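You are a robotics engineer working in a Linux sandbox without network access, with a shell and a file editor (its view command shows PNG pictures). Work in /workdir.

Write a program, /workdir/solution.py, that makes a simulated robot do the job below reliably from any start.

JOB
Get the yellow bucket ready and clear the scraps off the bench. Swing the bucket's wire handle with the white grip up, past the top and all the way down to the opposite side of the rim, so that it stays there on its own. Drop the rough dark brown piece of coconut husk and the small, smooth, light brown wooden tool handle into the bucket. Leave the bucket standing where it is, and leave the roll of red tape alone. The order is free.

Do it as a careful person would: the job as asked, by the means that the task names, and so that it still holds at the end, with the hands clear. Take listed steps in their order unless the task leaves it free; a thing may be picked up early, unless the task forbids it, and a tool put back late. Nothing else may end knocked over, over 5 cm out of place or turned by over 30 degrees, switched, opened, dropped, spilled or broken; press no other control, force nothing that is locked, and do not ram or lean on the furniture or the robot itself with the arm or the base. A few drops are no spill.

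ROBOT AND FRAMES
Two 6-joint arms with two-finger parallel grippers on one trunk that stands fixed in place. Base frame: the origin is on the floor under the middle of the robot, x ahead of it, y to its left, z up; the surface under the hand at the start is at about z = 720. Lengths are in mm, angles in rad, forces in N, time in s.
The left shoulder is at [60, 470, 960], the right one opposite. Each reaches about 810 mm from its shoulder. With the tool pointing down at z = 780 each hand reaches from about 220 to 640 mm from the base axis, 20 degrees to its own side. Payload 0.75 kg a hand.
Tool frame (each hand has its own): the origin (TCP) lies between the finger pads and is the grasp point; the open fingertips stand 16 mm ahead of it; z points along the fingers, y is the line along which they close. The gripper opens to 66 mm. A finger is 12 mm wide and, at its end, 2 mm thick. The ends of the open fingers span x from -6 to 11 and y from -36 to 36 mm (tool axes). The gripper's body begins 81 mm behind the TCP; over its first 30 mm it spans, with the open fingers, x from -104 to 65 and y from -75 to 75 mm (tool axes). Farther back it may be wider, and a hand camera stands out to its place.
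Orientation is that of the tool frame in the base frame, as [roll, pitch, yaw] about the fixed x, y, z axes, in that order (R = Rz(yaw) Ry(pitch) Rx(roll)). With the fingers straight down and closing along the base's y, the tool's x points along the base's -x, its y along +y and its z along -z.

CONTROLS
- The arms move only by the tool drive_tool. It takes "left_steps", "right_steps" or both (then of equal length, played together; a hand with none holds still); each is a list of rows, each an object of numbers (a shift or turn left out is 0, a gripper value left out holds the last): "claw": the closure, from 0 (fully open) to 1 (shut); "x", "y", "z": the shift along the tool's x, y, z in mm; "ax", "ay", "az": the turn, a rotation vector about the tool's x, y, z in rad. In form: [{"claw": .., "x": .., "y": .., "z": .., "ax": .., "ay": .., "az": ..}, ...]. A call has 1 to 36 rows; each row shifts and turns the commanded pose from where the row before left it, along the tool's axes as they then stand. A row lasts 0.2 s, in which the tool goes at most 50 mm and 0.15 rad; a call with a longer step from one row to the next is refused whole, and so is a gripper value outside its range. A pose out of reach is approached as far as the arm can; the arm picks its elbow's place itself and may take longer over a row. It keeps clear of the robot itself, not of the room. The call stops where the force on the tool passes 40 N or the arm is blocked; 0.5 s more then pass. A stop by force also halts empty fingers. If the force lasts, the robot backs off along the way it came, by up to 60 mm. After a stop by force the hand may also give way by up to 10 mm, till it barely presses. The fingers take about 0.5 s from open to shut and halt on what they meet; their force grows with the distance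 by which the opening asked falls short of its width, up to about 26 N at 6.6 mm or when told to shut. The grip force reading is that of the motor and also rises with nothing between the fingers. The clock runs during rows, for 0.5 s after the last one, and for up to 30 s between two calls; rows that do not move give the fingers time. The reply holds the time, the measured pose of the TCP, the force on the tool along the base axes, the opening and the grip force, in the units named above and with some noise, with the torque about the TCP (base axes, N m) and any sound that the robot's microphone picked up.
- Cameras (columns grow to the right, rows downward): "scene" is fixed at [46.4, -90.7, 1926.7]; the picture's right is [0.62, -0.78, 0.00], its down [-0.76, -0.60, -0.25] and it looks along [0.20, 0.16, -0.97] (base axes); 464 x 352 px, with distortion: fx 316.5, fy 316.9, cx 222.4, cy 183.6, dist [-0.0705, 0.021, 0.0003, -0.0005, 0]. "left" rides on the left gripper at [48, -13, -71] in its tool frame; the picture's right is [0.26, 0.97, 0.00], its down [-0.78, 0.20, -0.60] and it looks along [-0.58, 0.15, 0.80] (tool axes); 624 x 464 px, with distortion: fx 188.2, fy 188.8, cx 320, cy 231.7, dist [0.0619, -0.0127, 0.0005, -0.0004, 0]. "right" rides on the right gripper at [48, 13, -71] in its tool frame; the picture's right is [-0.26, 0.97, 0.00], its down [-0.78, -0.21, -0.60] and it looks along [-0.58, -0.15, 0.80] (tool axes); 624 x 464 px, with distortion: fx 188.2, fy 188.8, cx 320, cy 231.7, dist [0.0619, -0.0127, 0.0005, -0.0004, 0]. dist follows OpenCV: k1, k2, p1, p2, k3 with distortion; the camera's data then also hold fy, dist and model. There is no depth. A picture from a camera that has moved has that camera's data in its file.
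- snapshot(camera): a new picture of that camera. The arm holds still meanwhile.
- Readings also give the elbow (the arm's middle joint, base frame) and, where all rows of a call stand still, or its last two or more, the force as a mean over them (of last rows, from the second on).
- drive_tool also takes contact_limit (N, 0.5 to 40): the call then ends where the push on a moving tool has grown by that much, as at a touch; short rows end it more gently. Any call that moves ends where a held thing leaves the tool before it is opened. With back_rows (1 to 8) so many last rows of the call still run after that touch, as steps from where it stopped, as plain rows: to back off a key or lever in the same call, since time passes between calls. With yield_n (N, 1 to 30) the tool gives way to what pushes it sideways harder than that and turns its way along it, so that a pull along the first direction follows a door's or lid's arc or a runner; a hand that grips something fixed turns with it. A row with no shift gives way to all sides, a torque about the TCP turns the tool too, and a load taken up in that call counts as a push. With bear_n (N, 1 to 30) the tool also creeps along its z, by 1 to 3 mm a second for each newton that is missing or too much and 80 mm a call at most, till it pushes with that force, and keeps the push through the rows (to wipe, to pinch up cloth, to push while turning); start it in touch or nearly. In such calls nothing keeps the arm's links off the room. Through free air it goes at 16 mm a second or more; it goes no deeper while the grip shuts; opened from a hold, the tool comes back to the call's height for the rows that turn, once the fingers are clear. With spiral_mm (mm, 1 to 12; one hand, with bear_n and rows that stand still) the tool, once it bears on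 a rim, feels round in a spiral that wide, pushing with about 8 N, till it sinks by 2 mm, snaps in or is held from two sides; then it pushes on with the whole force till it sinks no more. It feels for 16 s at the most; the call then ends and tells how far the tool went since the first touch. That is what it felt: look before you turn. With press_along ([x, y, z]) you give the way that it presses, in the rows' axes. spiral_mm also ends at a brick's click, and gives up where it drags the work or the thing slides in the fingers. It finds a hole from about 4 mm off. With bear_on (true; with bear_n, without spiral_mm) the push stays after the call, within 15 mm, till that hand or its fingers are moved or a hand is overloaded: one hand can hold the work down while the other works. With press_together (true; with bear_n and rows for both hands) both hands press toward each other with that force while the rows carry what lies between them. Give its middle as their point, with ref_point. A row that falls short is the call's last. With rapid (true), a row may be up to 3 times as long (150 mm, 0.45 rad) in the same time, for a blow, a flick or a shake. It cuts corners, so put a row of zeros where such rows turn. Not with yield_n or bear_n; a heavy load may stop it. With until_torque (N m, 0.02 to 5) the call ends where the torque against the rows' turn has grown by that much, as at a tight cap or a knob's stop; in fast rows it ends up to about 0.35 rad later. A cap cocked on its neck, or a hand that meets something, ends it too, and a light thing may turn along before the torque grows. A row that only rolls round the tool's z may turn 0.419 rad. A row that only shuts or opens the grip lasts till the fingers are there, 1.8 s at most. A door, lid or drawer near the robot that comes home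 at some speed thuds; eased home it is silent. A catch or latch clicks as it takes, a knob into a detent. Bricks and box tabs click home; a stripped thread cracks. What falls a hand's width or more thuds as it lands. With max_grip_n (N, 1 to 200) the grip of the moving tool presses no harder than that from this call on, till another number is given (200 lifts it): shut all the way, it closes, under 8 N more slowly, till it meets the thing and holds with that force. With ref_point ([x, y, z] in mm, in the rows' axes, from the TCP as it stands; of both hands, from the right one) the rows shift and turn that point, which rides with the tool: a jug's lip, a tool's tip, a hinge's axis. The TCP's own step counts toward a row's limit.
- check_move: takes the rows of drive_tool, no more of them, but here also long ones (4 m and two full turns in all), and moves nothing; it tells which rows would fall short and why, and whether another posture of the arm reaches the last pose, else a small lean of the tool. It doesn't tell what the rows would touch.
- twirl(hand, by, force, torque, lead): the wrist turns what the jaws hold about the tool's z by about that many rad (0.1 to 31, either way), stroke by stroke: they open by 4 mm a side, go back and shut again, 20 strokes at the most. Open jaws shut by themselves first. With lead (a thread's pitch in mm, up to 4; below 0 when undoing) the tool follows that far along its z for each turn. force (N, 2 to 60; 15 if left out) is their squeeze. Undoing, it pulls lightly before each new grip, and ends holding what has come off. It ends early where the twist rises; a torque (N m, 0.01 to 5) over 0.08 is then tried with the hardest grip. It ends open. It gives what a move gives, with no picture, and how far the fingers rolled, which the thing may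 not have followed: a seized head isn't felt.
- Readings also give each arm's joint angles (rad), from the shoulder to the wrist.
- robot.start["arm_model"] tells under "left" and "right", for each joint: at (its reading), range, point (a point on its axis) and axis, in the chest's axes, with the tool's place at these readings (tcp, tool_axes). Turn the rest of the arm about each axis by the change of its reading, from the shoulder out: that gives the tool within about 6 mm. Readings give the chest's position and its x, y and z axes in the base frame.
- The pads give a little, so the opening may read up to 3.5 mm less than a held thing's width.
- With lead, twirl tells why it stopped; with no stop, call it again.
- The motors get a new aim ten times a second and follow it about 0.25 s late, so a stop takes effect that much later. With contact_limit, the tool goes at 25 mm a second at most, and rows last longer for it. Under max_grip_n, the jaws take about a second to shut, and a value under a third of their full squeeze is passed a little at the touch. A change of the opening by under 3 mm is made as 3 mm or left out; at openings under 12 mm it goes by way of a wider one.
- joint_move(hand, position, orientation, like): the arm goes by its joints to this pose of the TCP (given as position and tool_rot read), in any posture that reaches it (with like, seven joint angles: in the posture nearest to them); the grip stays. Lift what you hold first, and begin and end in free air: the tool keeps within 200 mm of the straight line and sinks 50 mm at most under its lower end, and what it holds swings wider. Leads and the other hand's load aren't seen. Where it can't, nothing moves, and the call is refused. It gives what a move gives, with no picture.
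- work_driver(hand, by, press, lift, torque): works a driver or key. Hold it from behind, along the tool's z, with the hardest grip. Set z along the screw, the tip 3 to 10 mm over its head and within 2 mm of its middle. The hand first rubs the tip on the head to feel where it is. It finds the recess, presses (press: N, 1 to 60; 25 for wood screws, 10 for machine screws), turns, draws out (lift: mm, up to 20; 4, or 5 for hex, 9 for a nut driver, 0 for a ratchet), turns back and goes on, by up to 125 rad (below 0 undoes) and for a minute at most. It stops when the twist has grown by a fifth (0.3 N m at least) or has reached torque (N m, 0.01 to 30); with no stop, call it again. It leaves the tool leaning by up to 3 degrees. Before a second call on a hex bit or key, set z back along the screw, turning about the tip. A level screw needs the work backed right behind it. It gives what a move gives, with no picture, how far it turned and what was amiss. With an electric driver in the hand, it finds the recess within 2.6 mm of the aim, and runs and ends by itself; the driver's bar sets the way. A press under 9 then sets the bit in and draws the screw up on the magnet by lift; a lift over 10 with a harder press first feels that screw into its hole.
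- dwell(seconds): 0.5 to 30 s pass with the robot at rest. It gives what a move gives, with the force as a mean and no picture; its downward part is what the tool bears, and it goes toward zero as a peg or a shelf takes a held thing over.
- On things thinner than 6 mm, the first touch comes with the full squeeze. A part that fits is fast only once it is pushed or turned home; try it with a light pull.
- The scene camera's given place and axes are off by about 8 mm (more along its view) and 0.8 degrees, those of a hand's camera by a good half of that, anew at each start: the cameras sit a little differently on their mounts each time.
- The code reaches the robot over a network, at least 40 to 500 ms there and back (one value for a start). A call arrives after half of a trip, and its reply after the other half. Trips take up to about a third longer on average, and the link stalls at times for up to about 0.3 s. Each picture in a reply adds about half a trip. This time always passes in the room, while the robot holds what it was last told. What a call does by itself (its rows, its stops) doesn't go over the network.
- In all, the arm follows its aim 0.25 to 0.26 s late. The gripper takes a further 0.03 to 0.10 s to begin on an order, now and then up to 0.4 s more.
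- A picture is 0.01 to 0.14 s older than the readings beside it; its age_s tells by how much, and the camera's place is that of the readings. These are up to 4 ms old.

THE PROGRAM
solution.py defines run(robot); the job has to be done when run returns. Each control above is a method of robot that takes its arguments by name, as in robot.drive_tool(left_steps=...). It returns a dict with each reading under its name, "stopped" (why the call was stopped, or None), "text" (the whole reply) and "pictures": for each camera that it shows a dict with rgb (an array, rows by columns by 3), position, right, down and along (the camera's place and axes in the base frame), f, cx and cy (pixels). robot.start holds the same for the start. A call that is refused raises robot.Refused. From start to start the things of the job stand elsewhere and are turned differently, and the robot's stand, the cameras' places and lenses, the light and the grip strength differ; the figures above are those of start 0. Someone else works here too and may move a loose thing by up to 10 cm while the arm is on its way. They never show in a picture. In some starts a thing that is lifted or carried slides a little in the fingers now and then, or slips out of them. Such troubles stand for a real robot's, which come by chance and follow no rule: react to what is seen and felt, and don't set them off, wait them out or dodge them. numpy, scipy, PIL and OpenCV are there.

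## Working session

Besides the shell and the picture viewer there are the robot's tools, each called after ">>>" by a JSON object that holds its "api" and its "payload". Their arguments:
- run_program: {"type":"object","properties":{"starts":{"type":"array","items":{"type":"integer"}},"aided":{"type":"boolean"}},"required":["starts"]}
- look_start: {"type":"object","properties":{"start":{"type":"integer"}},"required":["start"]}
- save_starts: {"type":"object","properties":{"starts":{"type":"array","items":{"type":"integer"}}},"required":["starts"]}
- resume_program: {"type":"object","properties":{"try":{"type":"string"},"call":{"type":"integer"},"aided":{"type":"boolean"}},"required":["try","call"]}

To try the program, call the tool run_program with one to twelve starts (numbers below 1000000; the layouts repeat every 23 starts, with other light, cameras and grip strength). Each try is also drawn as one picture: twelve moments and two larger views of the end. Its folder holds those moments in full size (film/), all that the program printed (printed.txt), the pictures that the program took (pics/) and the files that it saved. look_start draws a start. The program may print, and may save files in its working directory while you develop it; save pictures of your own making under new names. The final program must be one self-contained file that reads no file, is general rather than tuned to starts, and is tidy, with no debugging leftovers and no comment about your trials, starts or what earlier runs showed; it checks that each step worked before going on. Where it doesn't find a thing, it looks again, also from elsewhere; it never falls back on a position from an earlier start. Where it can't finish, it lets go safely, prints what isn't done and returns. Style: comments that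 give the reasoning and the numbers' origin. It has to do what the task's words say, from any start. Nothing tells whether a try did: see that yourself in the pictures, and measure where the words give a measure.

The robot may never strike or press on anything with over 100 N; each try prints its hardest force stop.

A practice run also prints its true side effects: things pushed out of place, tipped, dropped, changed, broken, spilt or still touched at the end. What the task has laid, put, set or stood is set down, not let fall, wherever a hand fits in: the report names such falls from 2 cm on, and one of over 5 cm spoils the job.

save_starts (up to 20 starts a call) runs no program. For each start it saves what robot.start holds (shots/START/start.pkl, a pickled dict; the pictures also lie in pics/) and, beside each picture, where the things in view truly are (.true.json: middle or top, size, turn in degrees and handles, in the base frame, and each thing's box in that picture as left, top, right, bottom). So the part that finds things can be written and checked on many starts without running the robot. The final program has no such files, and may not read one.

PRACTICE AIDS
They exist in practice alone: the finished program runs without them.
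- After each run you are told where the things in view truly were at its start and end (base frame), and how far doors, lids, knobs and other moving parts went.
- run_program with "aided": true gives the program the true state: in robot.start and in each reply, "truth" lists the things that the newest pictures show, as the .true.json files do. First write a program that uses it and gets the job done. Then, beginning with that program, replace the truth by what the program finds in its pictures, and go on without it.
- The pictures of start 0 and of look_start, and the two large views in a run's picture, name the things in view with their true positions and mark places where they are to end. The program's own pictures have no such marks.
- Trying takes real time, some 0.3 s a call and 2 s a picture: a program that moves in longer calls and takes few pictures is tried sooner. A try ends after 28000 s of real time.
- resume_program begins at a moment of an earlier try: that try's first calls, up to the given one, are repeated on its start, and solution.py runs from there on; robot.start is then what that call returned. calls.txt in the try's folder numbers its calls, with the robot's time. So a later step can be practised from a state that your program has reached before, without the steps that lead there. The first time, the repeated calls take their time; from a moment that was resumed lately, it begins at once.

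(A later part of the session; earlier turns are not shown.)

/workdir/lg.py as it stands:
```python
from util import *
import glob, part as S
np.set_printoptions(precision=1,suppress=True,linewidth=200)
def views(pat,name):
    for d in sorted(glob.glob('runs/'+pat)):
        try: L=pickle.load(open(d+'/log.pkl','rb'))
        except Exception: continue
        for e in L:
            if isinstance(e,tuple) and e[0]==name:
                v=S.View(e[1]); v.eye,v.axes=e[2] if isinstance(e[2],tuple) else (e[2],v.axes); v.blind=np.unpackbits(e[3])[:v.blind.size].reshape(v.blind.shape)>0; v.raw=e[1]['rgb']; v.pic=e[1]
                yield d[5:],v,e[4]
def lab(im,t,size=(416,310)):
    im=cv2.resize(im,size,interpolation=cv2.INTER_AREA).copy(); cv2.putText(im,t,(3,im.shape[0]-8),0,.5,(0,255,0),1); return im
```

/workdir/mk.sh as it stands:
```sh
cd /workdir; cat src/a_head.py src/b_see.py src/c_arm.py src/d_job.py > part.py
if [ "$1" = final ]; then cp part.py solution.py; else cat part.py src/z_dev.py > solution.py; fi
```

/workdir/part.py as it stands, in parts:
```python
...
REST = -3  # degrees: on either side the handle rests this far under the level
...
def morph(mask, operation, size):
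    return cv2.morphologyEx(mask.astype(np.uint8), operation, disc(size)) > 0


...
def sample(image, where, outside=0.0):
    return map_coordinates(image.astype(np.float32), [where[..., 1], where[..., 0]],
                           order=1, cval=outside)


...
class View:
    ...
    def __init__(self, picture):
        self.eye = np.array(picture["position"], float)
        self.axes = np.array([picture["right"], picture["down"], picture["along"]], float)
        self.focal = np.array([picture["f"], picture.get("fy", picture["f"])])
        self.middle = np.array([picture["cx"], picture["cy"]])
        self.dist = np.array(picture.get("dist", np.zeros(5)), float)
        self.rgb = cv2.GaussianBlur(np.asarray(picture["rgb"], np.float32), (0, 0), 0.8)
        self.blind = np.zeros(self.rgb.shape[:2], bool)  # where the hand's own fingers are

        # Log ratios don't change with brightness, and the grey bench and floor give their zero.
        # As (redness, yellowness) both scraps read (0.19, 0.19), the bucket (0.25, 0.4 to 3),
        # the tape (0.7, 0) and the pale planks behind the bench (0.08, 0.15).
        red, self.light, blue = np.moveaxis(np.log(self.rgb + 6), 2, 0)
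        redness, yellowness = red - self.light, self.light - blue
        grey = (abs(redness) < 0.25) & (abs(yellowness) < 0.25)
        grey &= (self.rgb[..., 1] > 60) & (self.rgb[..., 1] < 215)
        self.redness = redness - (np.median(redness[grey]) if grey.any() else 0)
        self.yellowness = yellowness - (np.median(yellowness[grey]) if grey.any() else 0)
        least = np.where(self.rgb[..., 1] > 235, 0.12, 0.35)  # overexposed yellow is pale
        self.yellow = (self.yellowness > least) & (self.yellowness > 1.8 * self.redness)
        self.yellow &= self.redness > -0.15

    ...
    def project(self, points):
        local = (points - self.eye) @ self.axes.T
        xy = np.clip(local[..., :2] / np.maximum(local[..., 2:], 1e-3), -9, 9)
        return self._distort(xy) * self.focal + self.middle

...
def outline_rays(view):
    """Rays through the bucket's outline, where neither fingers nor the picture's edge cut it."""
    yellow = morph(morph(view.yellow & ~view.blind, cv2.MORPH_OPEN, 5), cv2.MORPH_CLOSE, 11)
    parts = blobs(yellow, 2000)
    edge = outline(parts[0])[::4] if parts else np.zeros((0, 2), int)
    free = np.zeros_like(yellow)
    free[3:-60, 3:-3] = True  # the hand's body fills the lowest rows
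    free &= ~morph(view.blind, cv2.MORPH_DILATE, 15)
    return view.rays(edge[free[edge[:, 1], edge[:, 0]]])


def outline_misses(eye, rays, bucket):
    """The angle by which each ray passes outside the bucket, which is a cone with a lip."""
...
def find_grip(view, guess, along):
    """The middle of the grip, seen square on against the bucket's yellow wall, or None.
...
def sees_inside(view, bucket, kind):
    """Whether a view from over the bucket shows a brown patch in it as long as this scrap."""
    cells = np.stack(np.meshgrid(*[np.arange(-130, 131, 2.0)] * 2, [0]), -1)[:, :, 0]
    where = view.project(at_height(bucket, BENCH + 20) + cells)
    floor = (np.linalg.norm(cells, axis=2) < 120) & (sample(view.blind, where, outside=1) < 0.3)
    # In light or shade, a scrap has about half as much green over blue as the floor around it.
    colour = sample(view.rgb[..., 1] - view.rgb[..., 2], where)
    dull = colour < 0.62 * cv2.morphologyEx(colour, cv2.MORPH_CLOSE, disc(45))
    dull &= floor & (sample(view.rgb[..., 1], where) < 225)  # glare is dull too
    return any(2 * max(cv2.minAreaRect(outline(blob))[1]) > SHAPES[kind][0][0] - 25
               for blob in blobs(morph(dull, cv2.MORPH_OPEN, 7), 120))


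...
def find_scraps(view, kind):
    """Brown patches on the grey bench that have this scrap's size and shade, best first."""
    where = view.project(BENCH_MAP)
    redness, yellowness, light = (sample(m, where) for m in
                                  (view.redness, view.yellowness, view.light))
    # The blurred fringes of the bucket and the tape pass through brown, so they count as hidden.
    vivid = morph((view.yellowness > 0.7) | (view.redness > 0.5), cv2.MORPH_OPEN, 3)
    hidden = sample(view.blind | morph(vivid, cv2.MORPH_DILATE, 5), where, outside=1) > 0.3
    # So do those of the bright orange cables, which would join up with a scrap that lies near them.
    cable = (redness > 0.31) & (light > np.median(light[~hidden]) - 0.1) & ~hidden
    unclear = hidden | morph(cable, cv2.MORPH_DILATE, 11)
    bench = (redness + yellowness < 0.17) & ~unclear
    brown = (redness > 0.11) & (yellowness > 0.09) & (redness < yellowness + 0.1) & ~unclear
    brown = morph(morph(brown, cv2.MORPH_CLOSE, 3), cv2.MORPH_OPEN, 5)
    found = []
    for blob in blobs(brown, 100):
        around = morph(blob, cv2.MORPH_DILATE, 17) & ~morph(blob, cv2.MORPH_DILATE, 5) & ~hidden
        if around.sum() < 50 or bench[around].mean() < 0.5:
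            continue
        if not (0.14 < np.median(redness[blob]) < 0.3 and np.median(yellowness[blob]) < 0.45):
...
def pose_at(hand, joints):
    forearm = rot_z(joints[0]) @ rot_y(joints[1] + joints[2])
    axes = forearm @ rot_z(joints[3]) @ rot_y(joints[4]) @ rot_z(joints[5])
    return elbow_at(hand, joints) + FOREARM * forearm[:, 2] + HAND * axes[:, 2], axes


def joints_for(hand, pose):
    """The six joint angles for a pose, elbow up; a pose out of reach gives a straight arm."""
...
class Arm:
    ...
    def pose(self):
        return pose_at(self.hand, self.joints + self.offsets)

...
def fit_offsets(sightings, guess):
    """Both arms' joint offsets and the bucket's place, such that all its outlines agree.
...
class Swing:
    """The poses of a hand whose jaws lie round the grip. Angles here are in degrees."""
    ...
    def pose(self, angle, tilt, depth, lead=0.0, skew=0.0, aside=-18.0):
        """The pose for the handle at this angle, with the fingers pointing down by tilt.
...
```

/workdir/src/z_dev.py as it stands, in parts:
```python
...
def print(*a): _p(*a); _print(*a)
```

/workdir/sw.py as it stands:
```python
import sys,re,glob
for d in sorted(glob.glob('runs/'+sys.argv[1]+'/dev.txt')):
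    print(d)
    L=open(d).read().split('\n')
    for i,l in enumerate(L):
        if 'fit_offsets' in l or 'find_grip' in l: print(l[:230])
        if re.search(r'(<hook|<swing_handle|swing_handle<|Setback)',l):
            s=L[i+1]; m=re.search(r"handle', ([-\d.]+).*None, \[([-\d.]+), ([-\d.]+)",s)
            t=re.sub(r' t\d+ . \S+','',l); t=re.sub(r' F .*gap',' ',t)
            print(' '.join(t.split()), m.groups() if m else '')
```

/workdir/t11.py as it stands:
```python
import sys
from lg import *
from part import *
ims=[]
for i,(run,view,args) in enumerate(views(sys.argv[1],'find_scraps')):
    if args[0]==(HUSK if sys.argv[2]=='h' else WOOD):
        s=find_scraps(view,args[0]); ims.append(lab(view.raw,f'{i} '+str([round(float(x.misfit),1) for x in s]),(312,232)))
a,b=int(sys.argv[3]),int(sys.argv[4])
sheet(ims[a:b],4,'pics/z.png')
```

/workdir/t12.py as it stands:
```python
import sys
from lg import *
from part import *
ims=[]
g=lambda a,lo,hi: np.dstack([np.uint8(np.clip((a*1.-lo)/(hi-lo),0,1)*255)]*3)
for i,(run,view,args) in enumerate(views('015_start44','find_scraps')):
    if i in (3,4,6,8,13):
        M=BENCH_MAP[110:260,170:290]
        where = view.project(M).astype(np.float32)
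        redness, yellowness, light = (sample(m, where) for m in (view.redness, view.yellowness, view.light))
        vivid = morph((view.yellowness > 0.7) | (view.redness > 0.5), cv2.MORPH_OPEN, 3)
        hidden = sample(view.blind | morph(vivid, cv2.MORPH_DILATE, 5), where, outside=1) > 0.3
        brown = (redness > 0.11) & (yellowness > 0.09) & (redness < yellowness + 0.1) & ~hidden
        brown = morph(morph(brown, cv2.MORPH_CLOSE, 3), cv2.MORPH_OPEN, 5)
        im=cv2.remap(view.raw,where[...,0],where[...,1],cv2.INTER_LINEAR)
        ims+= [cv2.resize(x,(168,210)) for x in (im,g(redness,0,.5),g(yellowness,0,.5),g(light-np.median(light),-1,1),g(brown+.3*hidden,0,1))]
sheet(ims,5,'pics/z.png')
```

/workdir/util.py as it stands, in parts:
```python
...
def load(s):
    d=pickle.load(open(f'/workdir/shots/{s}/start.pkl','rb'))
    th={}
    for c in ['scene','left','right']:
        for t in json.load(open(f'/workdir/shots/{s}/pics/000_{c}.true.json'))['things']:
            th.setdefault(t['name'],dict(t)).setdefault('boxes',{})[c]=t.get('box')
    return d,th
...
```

```bash
cd /workdir && python sw.py 016_start1001 | cut -c1-200; grep find_bucket runs/016_start1001/dev.txt; echo; grep -A60 -m1 "sees_inside" runs/016_start1002/dev.txt | grep "find_scraps \[(\|plan_\|Setb\|travel" | cut -c1-170; grep fit_off runs/016_start100[23]/dev.txt; echo; grep -B7 -A1 Setback runs/016_start1003/dev.txt | cut -c1-170; grep -B6 -A9 Setback runs/016_start1005/dev.txt | cut -c1-150;  python t11.py 016_start1010 h 0 8; cp pics/z.png pics/z2.png; python t11.py 016_start1002 h 0 4; python -c "
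import cv2,numpy as np
cv2.imwrite('pics/z.png',np.vstack([cv2.imread('pics/z2.png'),cv2.imread('pics/z.png')]))"
```

```text
runs/016_start1001/dev.txt
 > fit_offsets ([([-0.4, -0.2, 0.3, -0.3, -3.3, 1.3]), ([-1.4, 0.1, -0.4, 0.5, 0.1, -1.4])], ([403. , -44.3, 985. ]), [(0.3), (0.8), (0.4), (1.5), (0.3), (0.5), (0.3), (0.3)]) 1.2s
 > find_grip [263.5 -40.4 958.3] 0.0s
 > find_grip [262.7 -40.6 958.5] 0.0s
#37 n3 [227.4 -55.2 982.4] err [1.9 0.5 2.6] 0.5 66.1 
#38 n1 [228.1 -57.4 980.3] err [ 2.5 -1.7 0.6] 0.1 66.1 
#39 n1 [226.8 -57.7 981.3] err [ 1.2 -2. 1.5] 0.3 66.1 
#40 n5 [254.2 -54.8 978.3] err [-1.1 0.4 2.8] 0.5 66.1 
#41 n1 [256.7 -55.9 974.6] err [ 1.3 -0.8 -0.9] 0.3 66.1 
#42 n5 [257.5 -56.4 999.2] err [ 0.2 -1.2 -4.9] 0.9 66.1 
#43 n1 [ 257.5 -55.7 1005. ] err [ 0.2 -0.5 0.9] 0.4 66.1 
#44 n5 [ 257.9 -56.3 1028.5] err [-0. -1.1 -2. ] 0.3 66.1 
#45 n5 [ 267.4 -54.2 1052.1] err [-1.3 0.7 0.2] 0.4 66.1 
#46 n6 [ 291.1 -54. 1077.3] err [-0.3 0.6 4.4] 0.8 66.1 
#47 n1 [ 291.5 -55.5 1077.2] err [ 0.1 -1. 4.3] 0.6 66.1 
#48 n1 [ 291.2 -54.5 1073.7] err [-0.2 0.1 0.8] 0.3 66.1 
#49 n5 [ 315.6 -52.8 1084. ] err [ 0.3 1.4 -0.5] 0.2 66.1 
#50 n1 [ 316.8 -52.6 1085. ] err [1.2 0.2 1. ] 0.3 15.8 
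#51 n1 [ 316.8 -52.6 1085. ] err [0. 0. 0.] 0.0 38.0 
#52 n2 [ 327.1 -53.8 1085. ] err [-0.5 0.1 1.6] 0.5 38.0 
#53 n3 [ 343.1 -53.6 1096.5] err [-1.6 0. 2.2] 0.3 38.0 
#54 n3 [ 363.6 -52. 1104.6] err [0.5 1.4 1.9] 0.4 38.0 
#55 n3 [ 382.8 -51.7 1110. ] err [0.1 1.2 1.5] 0.5 38.0 
#56 n3 [ 402.7 -52.2 1109.8] err [ 0.9 0.5 -1.1] 0.3 38.0 
#57 n2 [ 419. -50.4 1104.4] err [ 1.2 1. -5.3] 1.0 37.8 
#58 n2 [ 435.6 -49.8 1105.8] err [ 1.9 0.4 -0.3] 0.5 38.0 
#59 n2 [ 452.1 -49.7 1105.5] err [ 2.9 -0.6 5.4] 1.1 37.8 
#60 n3 [ 466.8 -49.6 1095.5] err [ 1.2 -1.5 2.2] 0.4 37.8 
#61 n3 [ 485.1 -49.6 1082.6] err [ 2. -1.8 -3. ] 0.7 37.8 
#62 n3 [ 502.7 -49.6 1075.2] err [ 3.3 -1.4 -0.2] 0.3 37.8 
#63 n3 [ 517.2 -49.3 1057.5] err [ 3.1 -0.9 -4.6] 0.5 37.8 
#64 n1 [ 517.1 -49. 1057.7] err [-0.1 0.3 0.2] 0.1 65.9 
#65 n5 [ 510.3 -78.7 1112.6] err [ 1.3 -0.1 -8.2] 0.7 65.9 
 > find_bucket [392.8 -32.6 985. ] 0.1s
 > find_bucket [392.7 -32.7 985. ] 0.0s
 > find_bucket [402.7 -44.5 985. ] 0.0s
 > find_bucket [385.5 -41.6 985. ] 0.0s
 > find_bucket [386.7 -41.9 985. ] 0.0s
 > find_bucket [386.9 -41.9 985. ] 0.0s
 > find_bucket [386. -42. 985.] 0.0s

 > find_scraps [(([ 398.5, -262.5, 748. ]), 168, 27, (2.8), False), (([ 400.8, -268.6, 733.5]), 166, 56, (3.3), False)] 0.0s
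  #109 t174 r travel<look_from n8 [ 427.8 -304.4 1085.1] err [-3.2  0.2  5.1] 0.6 F [-14.7, -6.0, -7.6] gap 65.8  
  #112 t178 r travel<park n8 [ 299.7 -466.5 1140.4] err [-0.3  3.5  0.4] 0.9 F [11.8, 1.5, 7.0] gap 65.8  
 > find_scraps [(([ 437.7, -247.9, 748. ]), -178, 27, (0.8), True), (([ 440. , -245.7, 733.5]), -178, 56, (3.4), True)] 0.1s
 > plan_grasp ('right', ([ 439.8, -247.8, 751. ]), ([ 5.9, 0.2, -8.1]), ([-0.3, 10. , -0. ]), 66.0) 0.1s
  #113 t182 r travel<look_from n17 [ 369.3 -248.8  852. ] err [-0.   1.2  3.9] 0.5 F [-8.1, -7.2, 4.6] gap 65.8  
 > find_scraps [(([ 445.2, -252.9, 748. ]), -180, 27, (1.6), True)] 0.0s
 > plan_grasp ('right', ([ 447.3, -252.9, 751. ]), ([ 5.9, 0. , -8.1]), ([-0.1, 10. , -0. ]), 66.0) 0.1s
  #116 t191 r travel<look_from n36 [ 464.3 -302.8  860. ] err [ 49.3 -49.7  64.5] 12.8 F [0.9, 0.7, 5.4] gap 65.8  
  #117 t193 r travel<look_from n3 [ 418.1 -251.2  798.2] err [3.1 1.9 2.7] 0.6 F [1.2, 1.7, 4.6] gap 65.8  
 > find_scraps [(([ 466.4, -255.3, 748. ]), -179, 27, (2.6), False)] 0.0s
 > plan_grasp ('right', ([ 468.6, -255.2, 751. ]), ([ 5.9, 0.1, -8.1]), ([-0.2, 10. , -0. ]), 66.0) 0.0s
  #120 t202 r travel<look_from n36 [ 441.2 -360.9  938.3] err [  43.2 -104.5   90.2] 19.4 F [1.2, -0.4, 6.4] gap 65.8  
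  #121 t204 r travel<look_from n5 [ 398.2 -253.8  848.4] err [0.1 2.6 0.3] 0.2 F [2.3, 1.3, 4.6] gap 65.8  
 > find_scraps [(([ 445.7, -252.9, 748. ]), -180, 27, (1.9), False), (([ 461.7, -253.6, 733.5]), -180, 56, (3.2), False)] 0.0s
 > plan_grasp ('right', ([ 447.9, -252.9, 751. ]), ([ 5.9, 0. , -8.1]), ([-0.1, 10. , 0. ]), 66.0) 0.1s
  #124 t207 r travel<look_from n5 [ 413.6 -252.   795.5] err [-2.   1.1 -0. ] 0.3 F [-7.7, -6.3, 6.1] gap 65.8  
 > find_scraps [(([ 468. , -255.2, 748. ]), -180, 27, (2.6), False)] 0.0s
 > plan_grasp ('right', ([ 470.1, -255.2, 751. ]), ([ 5.9, 0. , -8.1]), ([-0.1, 10. , -0. ]), 66.0) 0.0s
  #127 t216 r travel<look_from n36 [ 444.7 -362.3  938.9] err [  45.1 -106.5   90.8] 19.5 F [1.2, 0.7, 6.1] gap 65.8  
  #128 t218 r travel<look_from n5 [ 399.2 -257.1  847.9] err [-0.4 -1.3 -0.2] 0.1 F [0.8, 1.1, 5.6] gap 65.8  
 > find_scraps [(([ 446.7, -252.5, 748. ]), -179, 27, (1.9), False), (([ 462.7, -252.8, 733.5]), -180, 56, (3.3), False)] 0.0s
 > plan_grasp ('right', ([ 448.8, -252.5, 751. ]), ([ 5.9, 0.1, -8.1]), ([-0.1, 10. , 0. ]), 66.0) 0.0s
  #131 t228 r travel<look_from n36 [ 476.3 -347.3  895.2] err [ 59.9 -94.4  99.7] 19.8 F [2.8, 2.2, 6.3] gap 65.8  
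  #132 t229 r travel<look_from n5 [ 414.6 -252.   794.1] err [-1.9  0.8 -1.4] 0.5 F [2.2, 2.2, 5.0] gap 65.8  
 > find_scraps [(([ 471.1, -255.6, 748. ]), 180, 27, (2.8), False)] 0.0s
 > plan_grasp ('right', ([ 473.2, -255.6, 751. ]), ([ 5.9, -0. , -8.1]), ([ 0., 10., -0.]), 66.0) 0.0s
  #135 t232 r travel<look_from n2 [ 401.1 -254.8  844.5] err [-1.6  0.7 -3.5] 0.8 F [9.9, 7.1, -8.1] gap 65.8  
 > find_scraps [(([ 446.1, -253. , 748. ]), -180, 27, (1.9), False), (([ 462.1, -253.7, 733.5]), -180, 56, (3.2), False)] 0.0s
runs/016_start1002/dev.txt: > fit_offsets ([([ 1.6, -0.5, -0. , -2.2, 0.3, 0.1]), ([-2.4, -0.6, 0.1, 5.4, -0.3, -3. ])], ([453.5, -33.7, 985. ]), [(0.9), (0.6), (0.5), (2.9), (0.3), (0.8), (0.9), (5.0)]) 2.6s
runs/016_start1003/dev.txt: > fit_offsets ([([ 0.3, -0.3, -0.3, -0.7, 0.2, 0.2]), ([ 0. , -0.4, 0.3, -1.3, 0.8, 3.3])], ([447.1, 61.7, 985. ]), [(1.1), (0.6), (0.4), (0.6), (1.4), (0.5), (0.4), (6.4)]) 1.9s

 > plan_grasp ('right', ([ 468.2, -142.2, 762.3]), ([-0. , 3.4, -9.4]), ([-0.1, 9.4, 3.4]), 66.0) 0.1s
  #113 t160 r settle<take n1 [ 466.9 -159.8  805.1] err [-1.5 -0.1 -5.1] 0.4 F [-12.4, -7.6, 4.8] gap 66.0  
  #114 t160 r settle<take n1 [ 466.6 -160.9  804.4] err [-1.8 -1.2 -5.9] 0.6 F [1.4, 0.6, -4.8] gap 66.0  
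  #115 t161 r settle<take n1 [ 466.8 -160.7  805.2] err [-1.6 -1.  -5.1] 0.7 F [-2.4, -1.4, -8.6] gap 66.0  
  #116 t162 r settle<take n1 [ 469.4 -159.1  808.9] err [ 1.   0.6 -1.3] 0.2 F [-0.8, 0.2, -9.8] gap 66.0  
  #117 t163 r take<clear n2 [ 471.7 -154.2  810.7] err [3.3 2.7 8. ] 1.5 F [4.3, 2.5, 5.2] gap 66.0  
  #118 t165 r take<clear n10 [ 469.  -150.   792.8] err [ 0.8 -3.3 18.2] 1.1 F [-3.9, -1.0, -3.9] gap 66.0 stopped in row 7 (right hand): the force on the tool changed by
Setback in dropping the piece of coconut husk into the bucket: stopped in row 7 (right hand): the force on the tool changed by as much as was asked; the commanded pose no
  #119 t166 r withdraw<overview n6 [ 471.3 -183.3  880.5] err [ 2.6 -0.1  5.4] 0.1 F [-1.5, 0.3, -9.8] gap 66.0  
  #85 t142 l feel_forward<take n1 [290.8 280.8 745.1] err [ 0.3 -0.4 -1.2] 0.2 F [-7.1, 3.2, 7.6] gap 36.9  
  #86 t143 l feel_forward<take n1 [290.4 279.4 743.6] err [-0.3 -1.4 -1.5] 0.1 F [-6.6, 5.2, 7.5] gap 36.9  
  #87 t144 l feel_forward<take n1 [291.1 278.  741.4] err [ 0.7 -1.3 -2.2] 0.1 F [-6.6, 4.3, 8.8] gap 36.9  
  #88 t145 l feel_forward<take n1 [291.2 277.7 743.5] err [ 0.  -0.4 -0.4] 0.3 F [6.8, -2.0, -10.5] gap 36.9  
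  #89 t147 l fingers<take n1 [291.5 277.5 743.7] err [ 0.3 -0.2  0.2] 0.2 F [8.7, -2.2, -4.2] gap 23.2  
  #90 t149 l take<clear n8 [285.8 320.5 832.6] err [ -0.9  -5.2 -12.2] 0.5 F [0.8, -2.0, 0.8] gap 0.0 stopped in row 8 (left hand): the held thing lef
Setback in dropping the wooden tool handle into the bucket: stopped in row 8 (left hand): the held thing left the tool; the commanded pose is now the 
  #91 t151 l fingers<release n1 [285.7 320.5 832.6] err [-0.1  0.  -0. ] 0.4 F [-3.3, 0.2, 1.1] gap 66.0  
  #92 t156 l travel<park n21 [ 295.4  471.2 1142. ] err [-4.6  1.2  2. ] 0.8 F [1.2, -1.8, -7.1] gap 66.0  
  #93 snap scene 
 > find_bucket [394. 13.2 985. ] 0.0s
 > find_tape [ 274.7 -385.2 740. ] 0.0s
 > find_scraps [(([286.1, 361.1, 732.5]), 93, 25, (0.8), True)] 0.0s
 > plan_grasp ('left', ([286.3, 357.6, 738. ]), ([ 0., 0., -10.]), ([10. , 0.5, 0. ]), 66.0) 0.1s
  #94 t160 l travel<look_from n14 [287.7 358.7 863.1] err [1.3 1.  5.1] 1.0 F [0.5, -0.2, 6.0] gap 66.0  
  #95 t161 l look<look_from n1 [287.5 358.7 862.7] err [-0.2  0.  -0.4] 0.3 F [-0.6, 0.3, 6.0] gap 66.0  
```

View /workdir/pics/z.png

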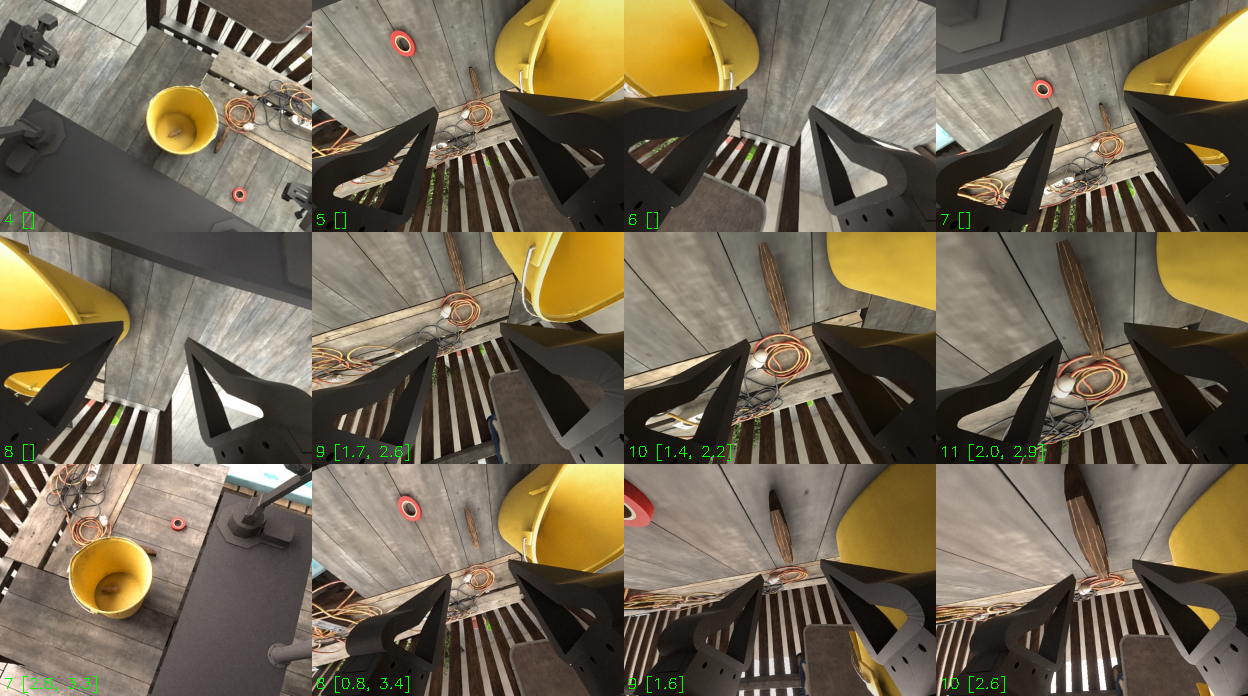

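```bash
cd /workdir && sed -i "s/015_start44/016_start1010/; s/(3,4,6,8,13)/(4,5,7)/" t12.py && python t12.py && cp pics/z.png pics/z2.png && cat > t17.py <<'E'
import sys
from lg import *
from part import *
ims=[]
for run,k in (('016_start1002',7),('016_start1003',7),('016_start1001',3)):
    L=pickle.load(open(f'runs/{run}/log.pkl','rb')); fit=[e for e in L if e[0]=='fit'][0]
    _,view,_=list(views(run,'outline_rays'))[k]; h,q,e,r=fit[1][0][k]; off,b=fit[2]
    p0,R0=pose_at(h,q); p,R=pose_at(h,q+off[h]); im=view.raw.copy()
    for x in view.project(view.eye+r@R0.T): cv2.circle(im,(int(x[0]),int(x[1])),2,(255,0,0),-1)
    view.eye=p+R@e; view.axes=view.axes@R0@R.T
    t=np.linspace(0,6.28,90)
    for x in view.project(b+139*np.c_[np.cos(t),np.sin(t),0*t]): cv2.circle(im,(int(x[0]),int(x[1])),2,(0,0,255),-1)
    ims.append(lab(im,run))
a=np.hstack(ims)[...,::-1]; z=cv2.imread('pics/z2.png'); z=np.pad(z,((0,0),(0,a.shape[1]-z.shape[1]),(0,0)))
cv2.imwrite('pics/z.png',np.vstack([z,a]))
E
python t17.py
```

```text
(no output)
```

View /workdir/pics/z.png

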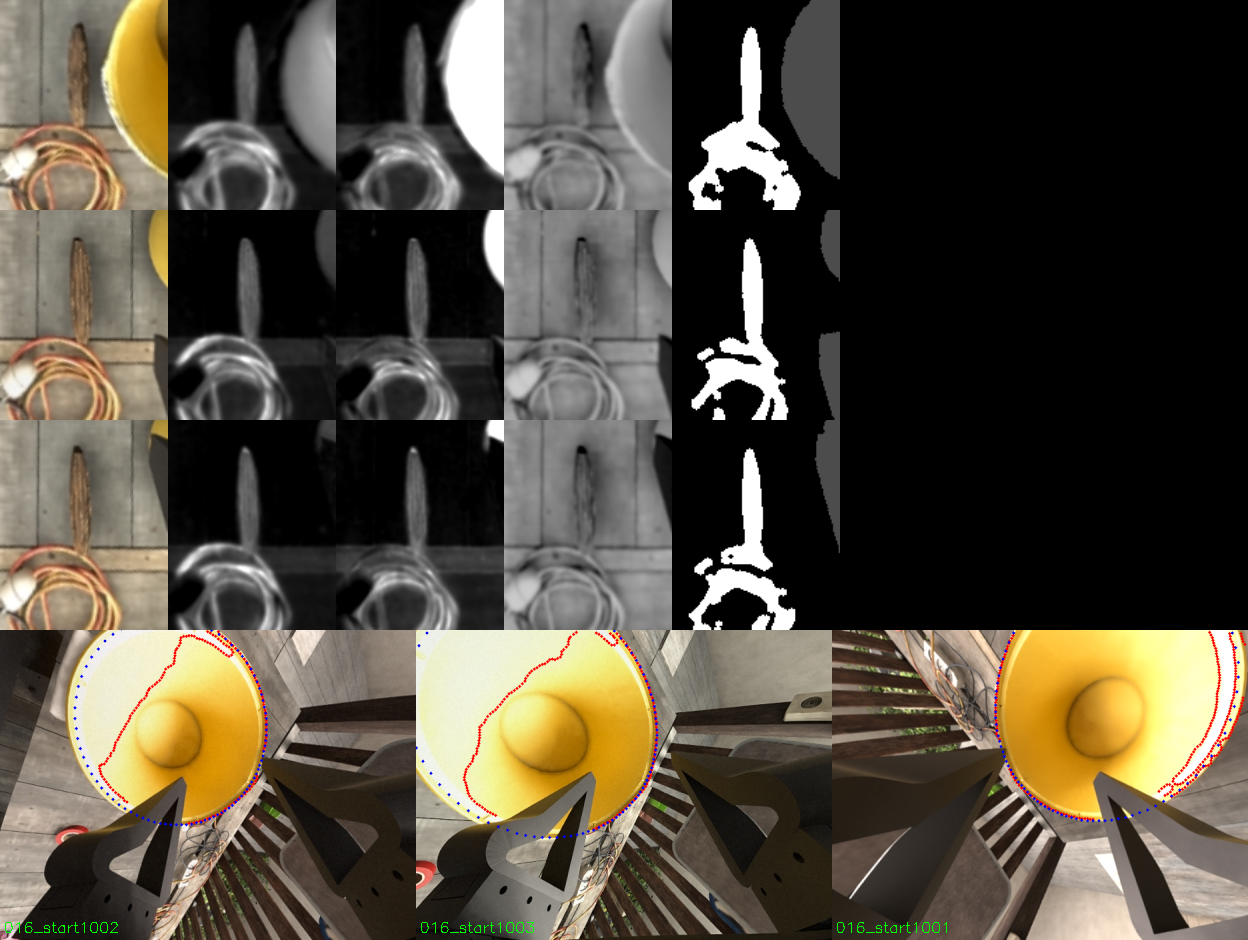

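```bash
cd /workdir && python t13.py '01[0-6]*' /tmp/a.pk >/tmp/o1 & 
cd /workdir; cat > t18.py <<'E'
import sys
from lg import *
from part import *
TH={s:np.array(load(s)[1]['bucket']['centre']) for s in range(23)}
E=[];Q=[]
for d in sorted(glob.glob('runs/'+sys.argv[1])):
    run=d[5:]; L=pickle.load(open(f'runs/{run}/log.pkl','rb')); fit=[e for e in L if e[0]=='fit'][0]; sg=[]
    for (h,q,e,r),(_,view,_) in zip(fit[1][0],views(run,'outline_rays')): sg.append((h,q,e,outline_rays(view)@pose_at(h,q)[1]))
    off,b=fit_offsets(sg,fit[1][1])
    res=[(abs(outline_misses(p+R@e,r@R.T,b))*188>3).mean() if len(r) else 0 for h,q,e,r in sg for p,R in [pose_at(h,q+off[h])]]
    _,v,args=list(views(run,'find_grip'))[-1]; h='left' if fit[2][1][1]>0 else 'right'
    g=find_grip(v,*args)
    # carry the grip over to the new offsets
    sw=Swing(h,fit[2][1],np.array([1.,0,0])); qq=joints_for(h,sw.pose(REST,12,-55,lead=13,aside=10)); p,R=pose_at(h,qq); p2,R2=pose_at(h,qq-fit[2][0][h]+off[h]); g=p2+R2@R.T@(g-p)
    E.append(np.r_[(b-TH[int(run.split('start')[1])%23])[:2],(g-b)]); Q.append(res)
E=np.array(E); Q=np.array(Q)
print('mean',E.mean(0),'sd',E.std(0),'max',abs(E-E.mean(0)).max(0)); print('outliers %',100*Q.mean(0),100*Q.max(0))
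E
python t18.py '01[4-6]*'; wait; cat /tmp/o1
python - <<'E'
def rep(f,a,b):
    s=open(f).read(); assert s.count(a)==1,(f,a,s.count(a)); open(f,'w').write(s.replace(a,b))
def cut(f,a,b,new):
    s=open(f).read(); i=s.index(a); j=s.index(b,i); open(f,'w').write(s[:i]+new+s[j:])
B='src/b_see.py'
rep(B,"        least = np.where(self.rgb[..., 1] > 235, 0.12, 0.35)  # overexposed yellow is pale\n","        self.glare = self.rgb[..., 1] > max(195, 0.92 * np.percentile(self.rgb[..., 1], 99.9))\n        least = np.where(self.glare, 0.12, 0.35)  # overexposed yellow is pale\n")
rep(B,"    yellow = morph(morph(view.yellow & ~view.blind, cv2.MORPH_OPEN, 5), cv2.MORPH_CLOSE, 11)\n","    yellow = morph((view.yellow | view.glare) & ~view.blind, cv2.MORPH_OPEN, 5)\n    yellow = morph(yellow, cv2.MORPH_CLOSE, 11)\n")
rep(B,"(sample(view.rgb[..., 1], where) < 225)","(sample(view.glare, where) < 0.5)")
cut(B,"    # So do those of the bright","    bench = (redness","""    # Orange cables would join up with a scrap near them. Seen sharply they are redder than a
    # scrap; blurred, their coil is a patch over 100 mm wide.
    coloured = (redness + yellowness > 0.2) & ~hidden
    cable = coloured & (redness > 0.31) & (light > np.median(view.light) - 0.1)
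    coil = morph(morph(coloured, cv2.MORPH_CLOSE, 27), cv2.MORPH_OPEN, 51)
    unclear = hidden | coil | morph(cable, cv2.MORPH_DILATE, 11)
""")
rep(B,"np.median(view.light) - 0.1","np.median(view.light[~view.blind]) - 0.1")
E
sh mk.sh; python t13.py '01[0-6]*' /tmp/b.pk /tmp/a.pk > /tmp/o1 & python t18.py '01[4-6]*'; wait; cat /tmp/o1
```

```text
mean [   3.6   -1.1 -142.8    0.8  -25.3] sd [5.  3.5 3.7 2.5 2. ] max [11.7  9.8 10.9  5.4  3.6]
outliers % [ 9.6  3.3  7.5 40.   5.3  4.7  9.1 23.2] [37.7  6.2 17.2 55.1 31.9 24.8 40.  54.1]
p scene true [68 11  4  3 27] false [  0   1   0   0 176]
p high true [ 8  2  2  1 64] false [ 0  0  0  0 95]
p near true [54 47  3  6  0] false [  0   0   3   3 400]
w scene true [66 17  3  2 22] false [  1   0   0   4 172]
w high true [ 5  0  0  0 13] false [ 0  0  0  0 95]
w near true [101   4   3   0   4] false [  2   1   0   2 401]
false [('find_scraps', '016_start1002', 3, 'p', 'near', 9.0, 2.6), ('find_scraps', '016_start1005', 6, 'w', 'scene', 9.0, 0.8), ('find_scraps', '016_start1005', 7, 'w', 'near', 9.0, 1.2), ('find_scraps', '016_start1005', 8, 'w', 'near', 9.0, 0.6), ('find_bucket', '014_start25', 1, 'p', 'scene', 1.3, 2.4), ('outline_rays', '014_start24', 5, 'w', 'near', 9.0, 2.1)]
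mean [   0.5   -1.  -141.3    0.8  -25.3] sd [4.  2.8 3.1 2.5 2. ] max [12.3  7.   8.6  5.8  4.1]
outliers % [ 9.6 18.2  1.5  8.3 66.2  4.4  3.   5.2] [ 37.7  36.2   8.7  41.1 100.   22.1  56.7  26.9]
p scene true [70 13  4  4 22] false [  0   1   0   2 174]
p high true [17  0  2  0 58] false [ 0  0  0  0 95]
p near true [54 48  8  0  0] false [  1   0   2   4 399]
w scene true [66 17  3  2 22] false [  1   0   0   4 172]
w high true [ 5  0  0  0 13] false [ 0  0  0  0 95]
w near true [101   4   3   0   4] false [  2   1   0   1 402]
[('start37', 6, 'p', 'near', 1.4, 2.4), ('start1003', 6, 'p', 'near', 1.8, 2.6)]
false [('find_scraps', '016_start1002', 3, 'p', 'near', 9.0, 2.6), ('find_scraps', '016_start1005', 6, 'w', 'scene', 9.0, 0.8), ('find_scraps', '016_start1005', 7, 'w', 'near', 9.0, 1.2), ('find_scraps', '016_start1005', 8, 'w', 'near', 9.0, 0.6), ('find_bucket', '014_start25', 1, 'p', 'scene', 1.3, 2.4), ('outline_rays', '014_start23', 2, 'p', 'near', 3.2, 1.9), ('outline_rays', '014_start24', 5, 'w', 'near', 9.0, 2.1)]
```

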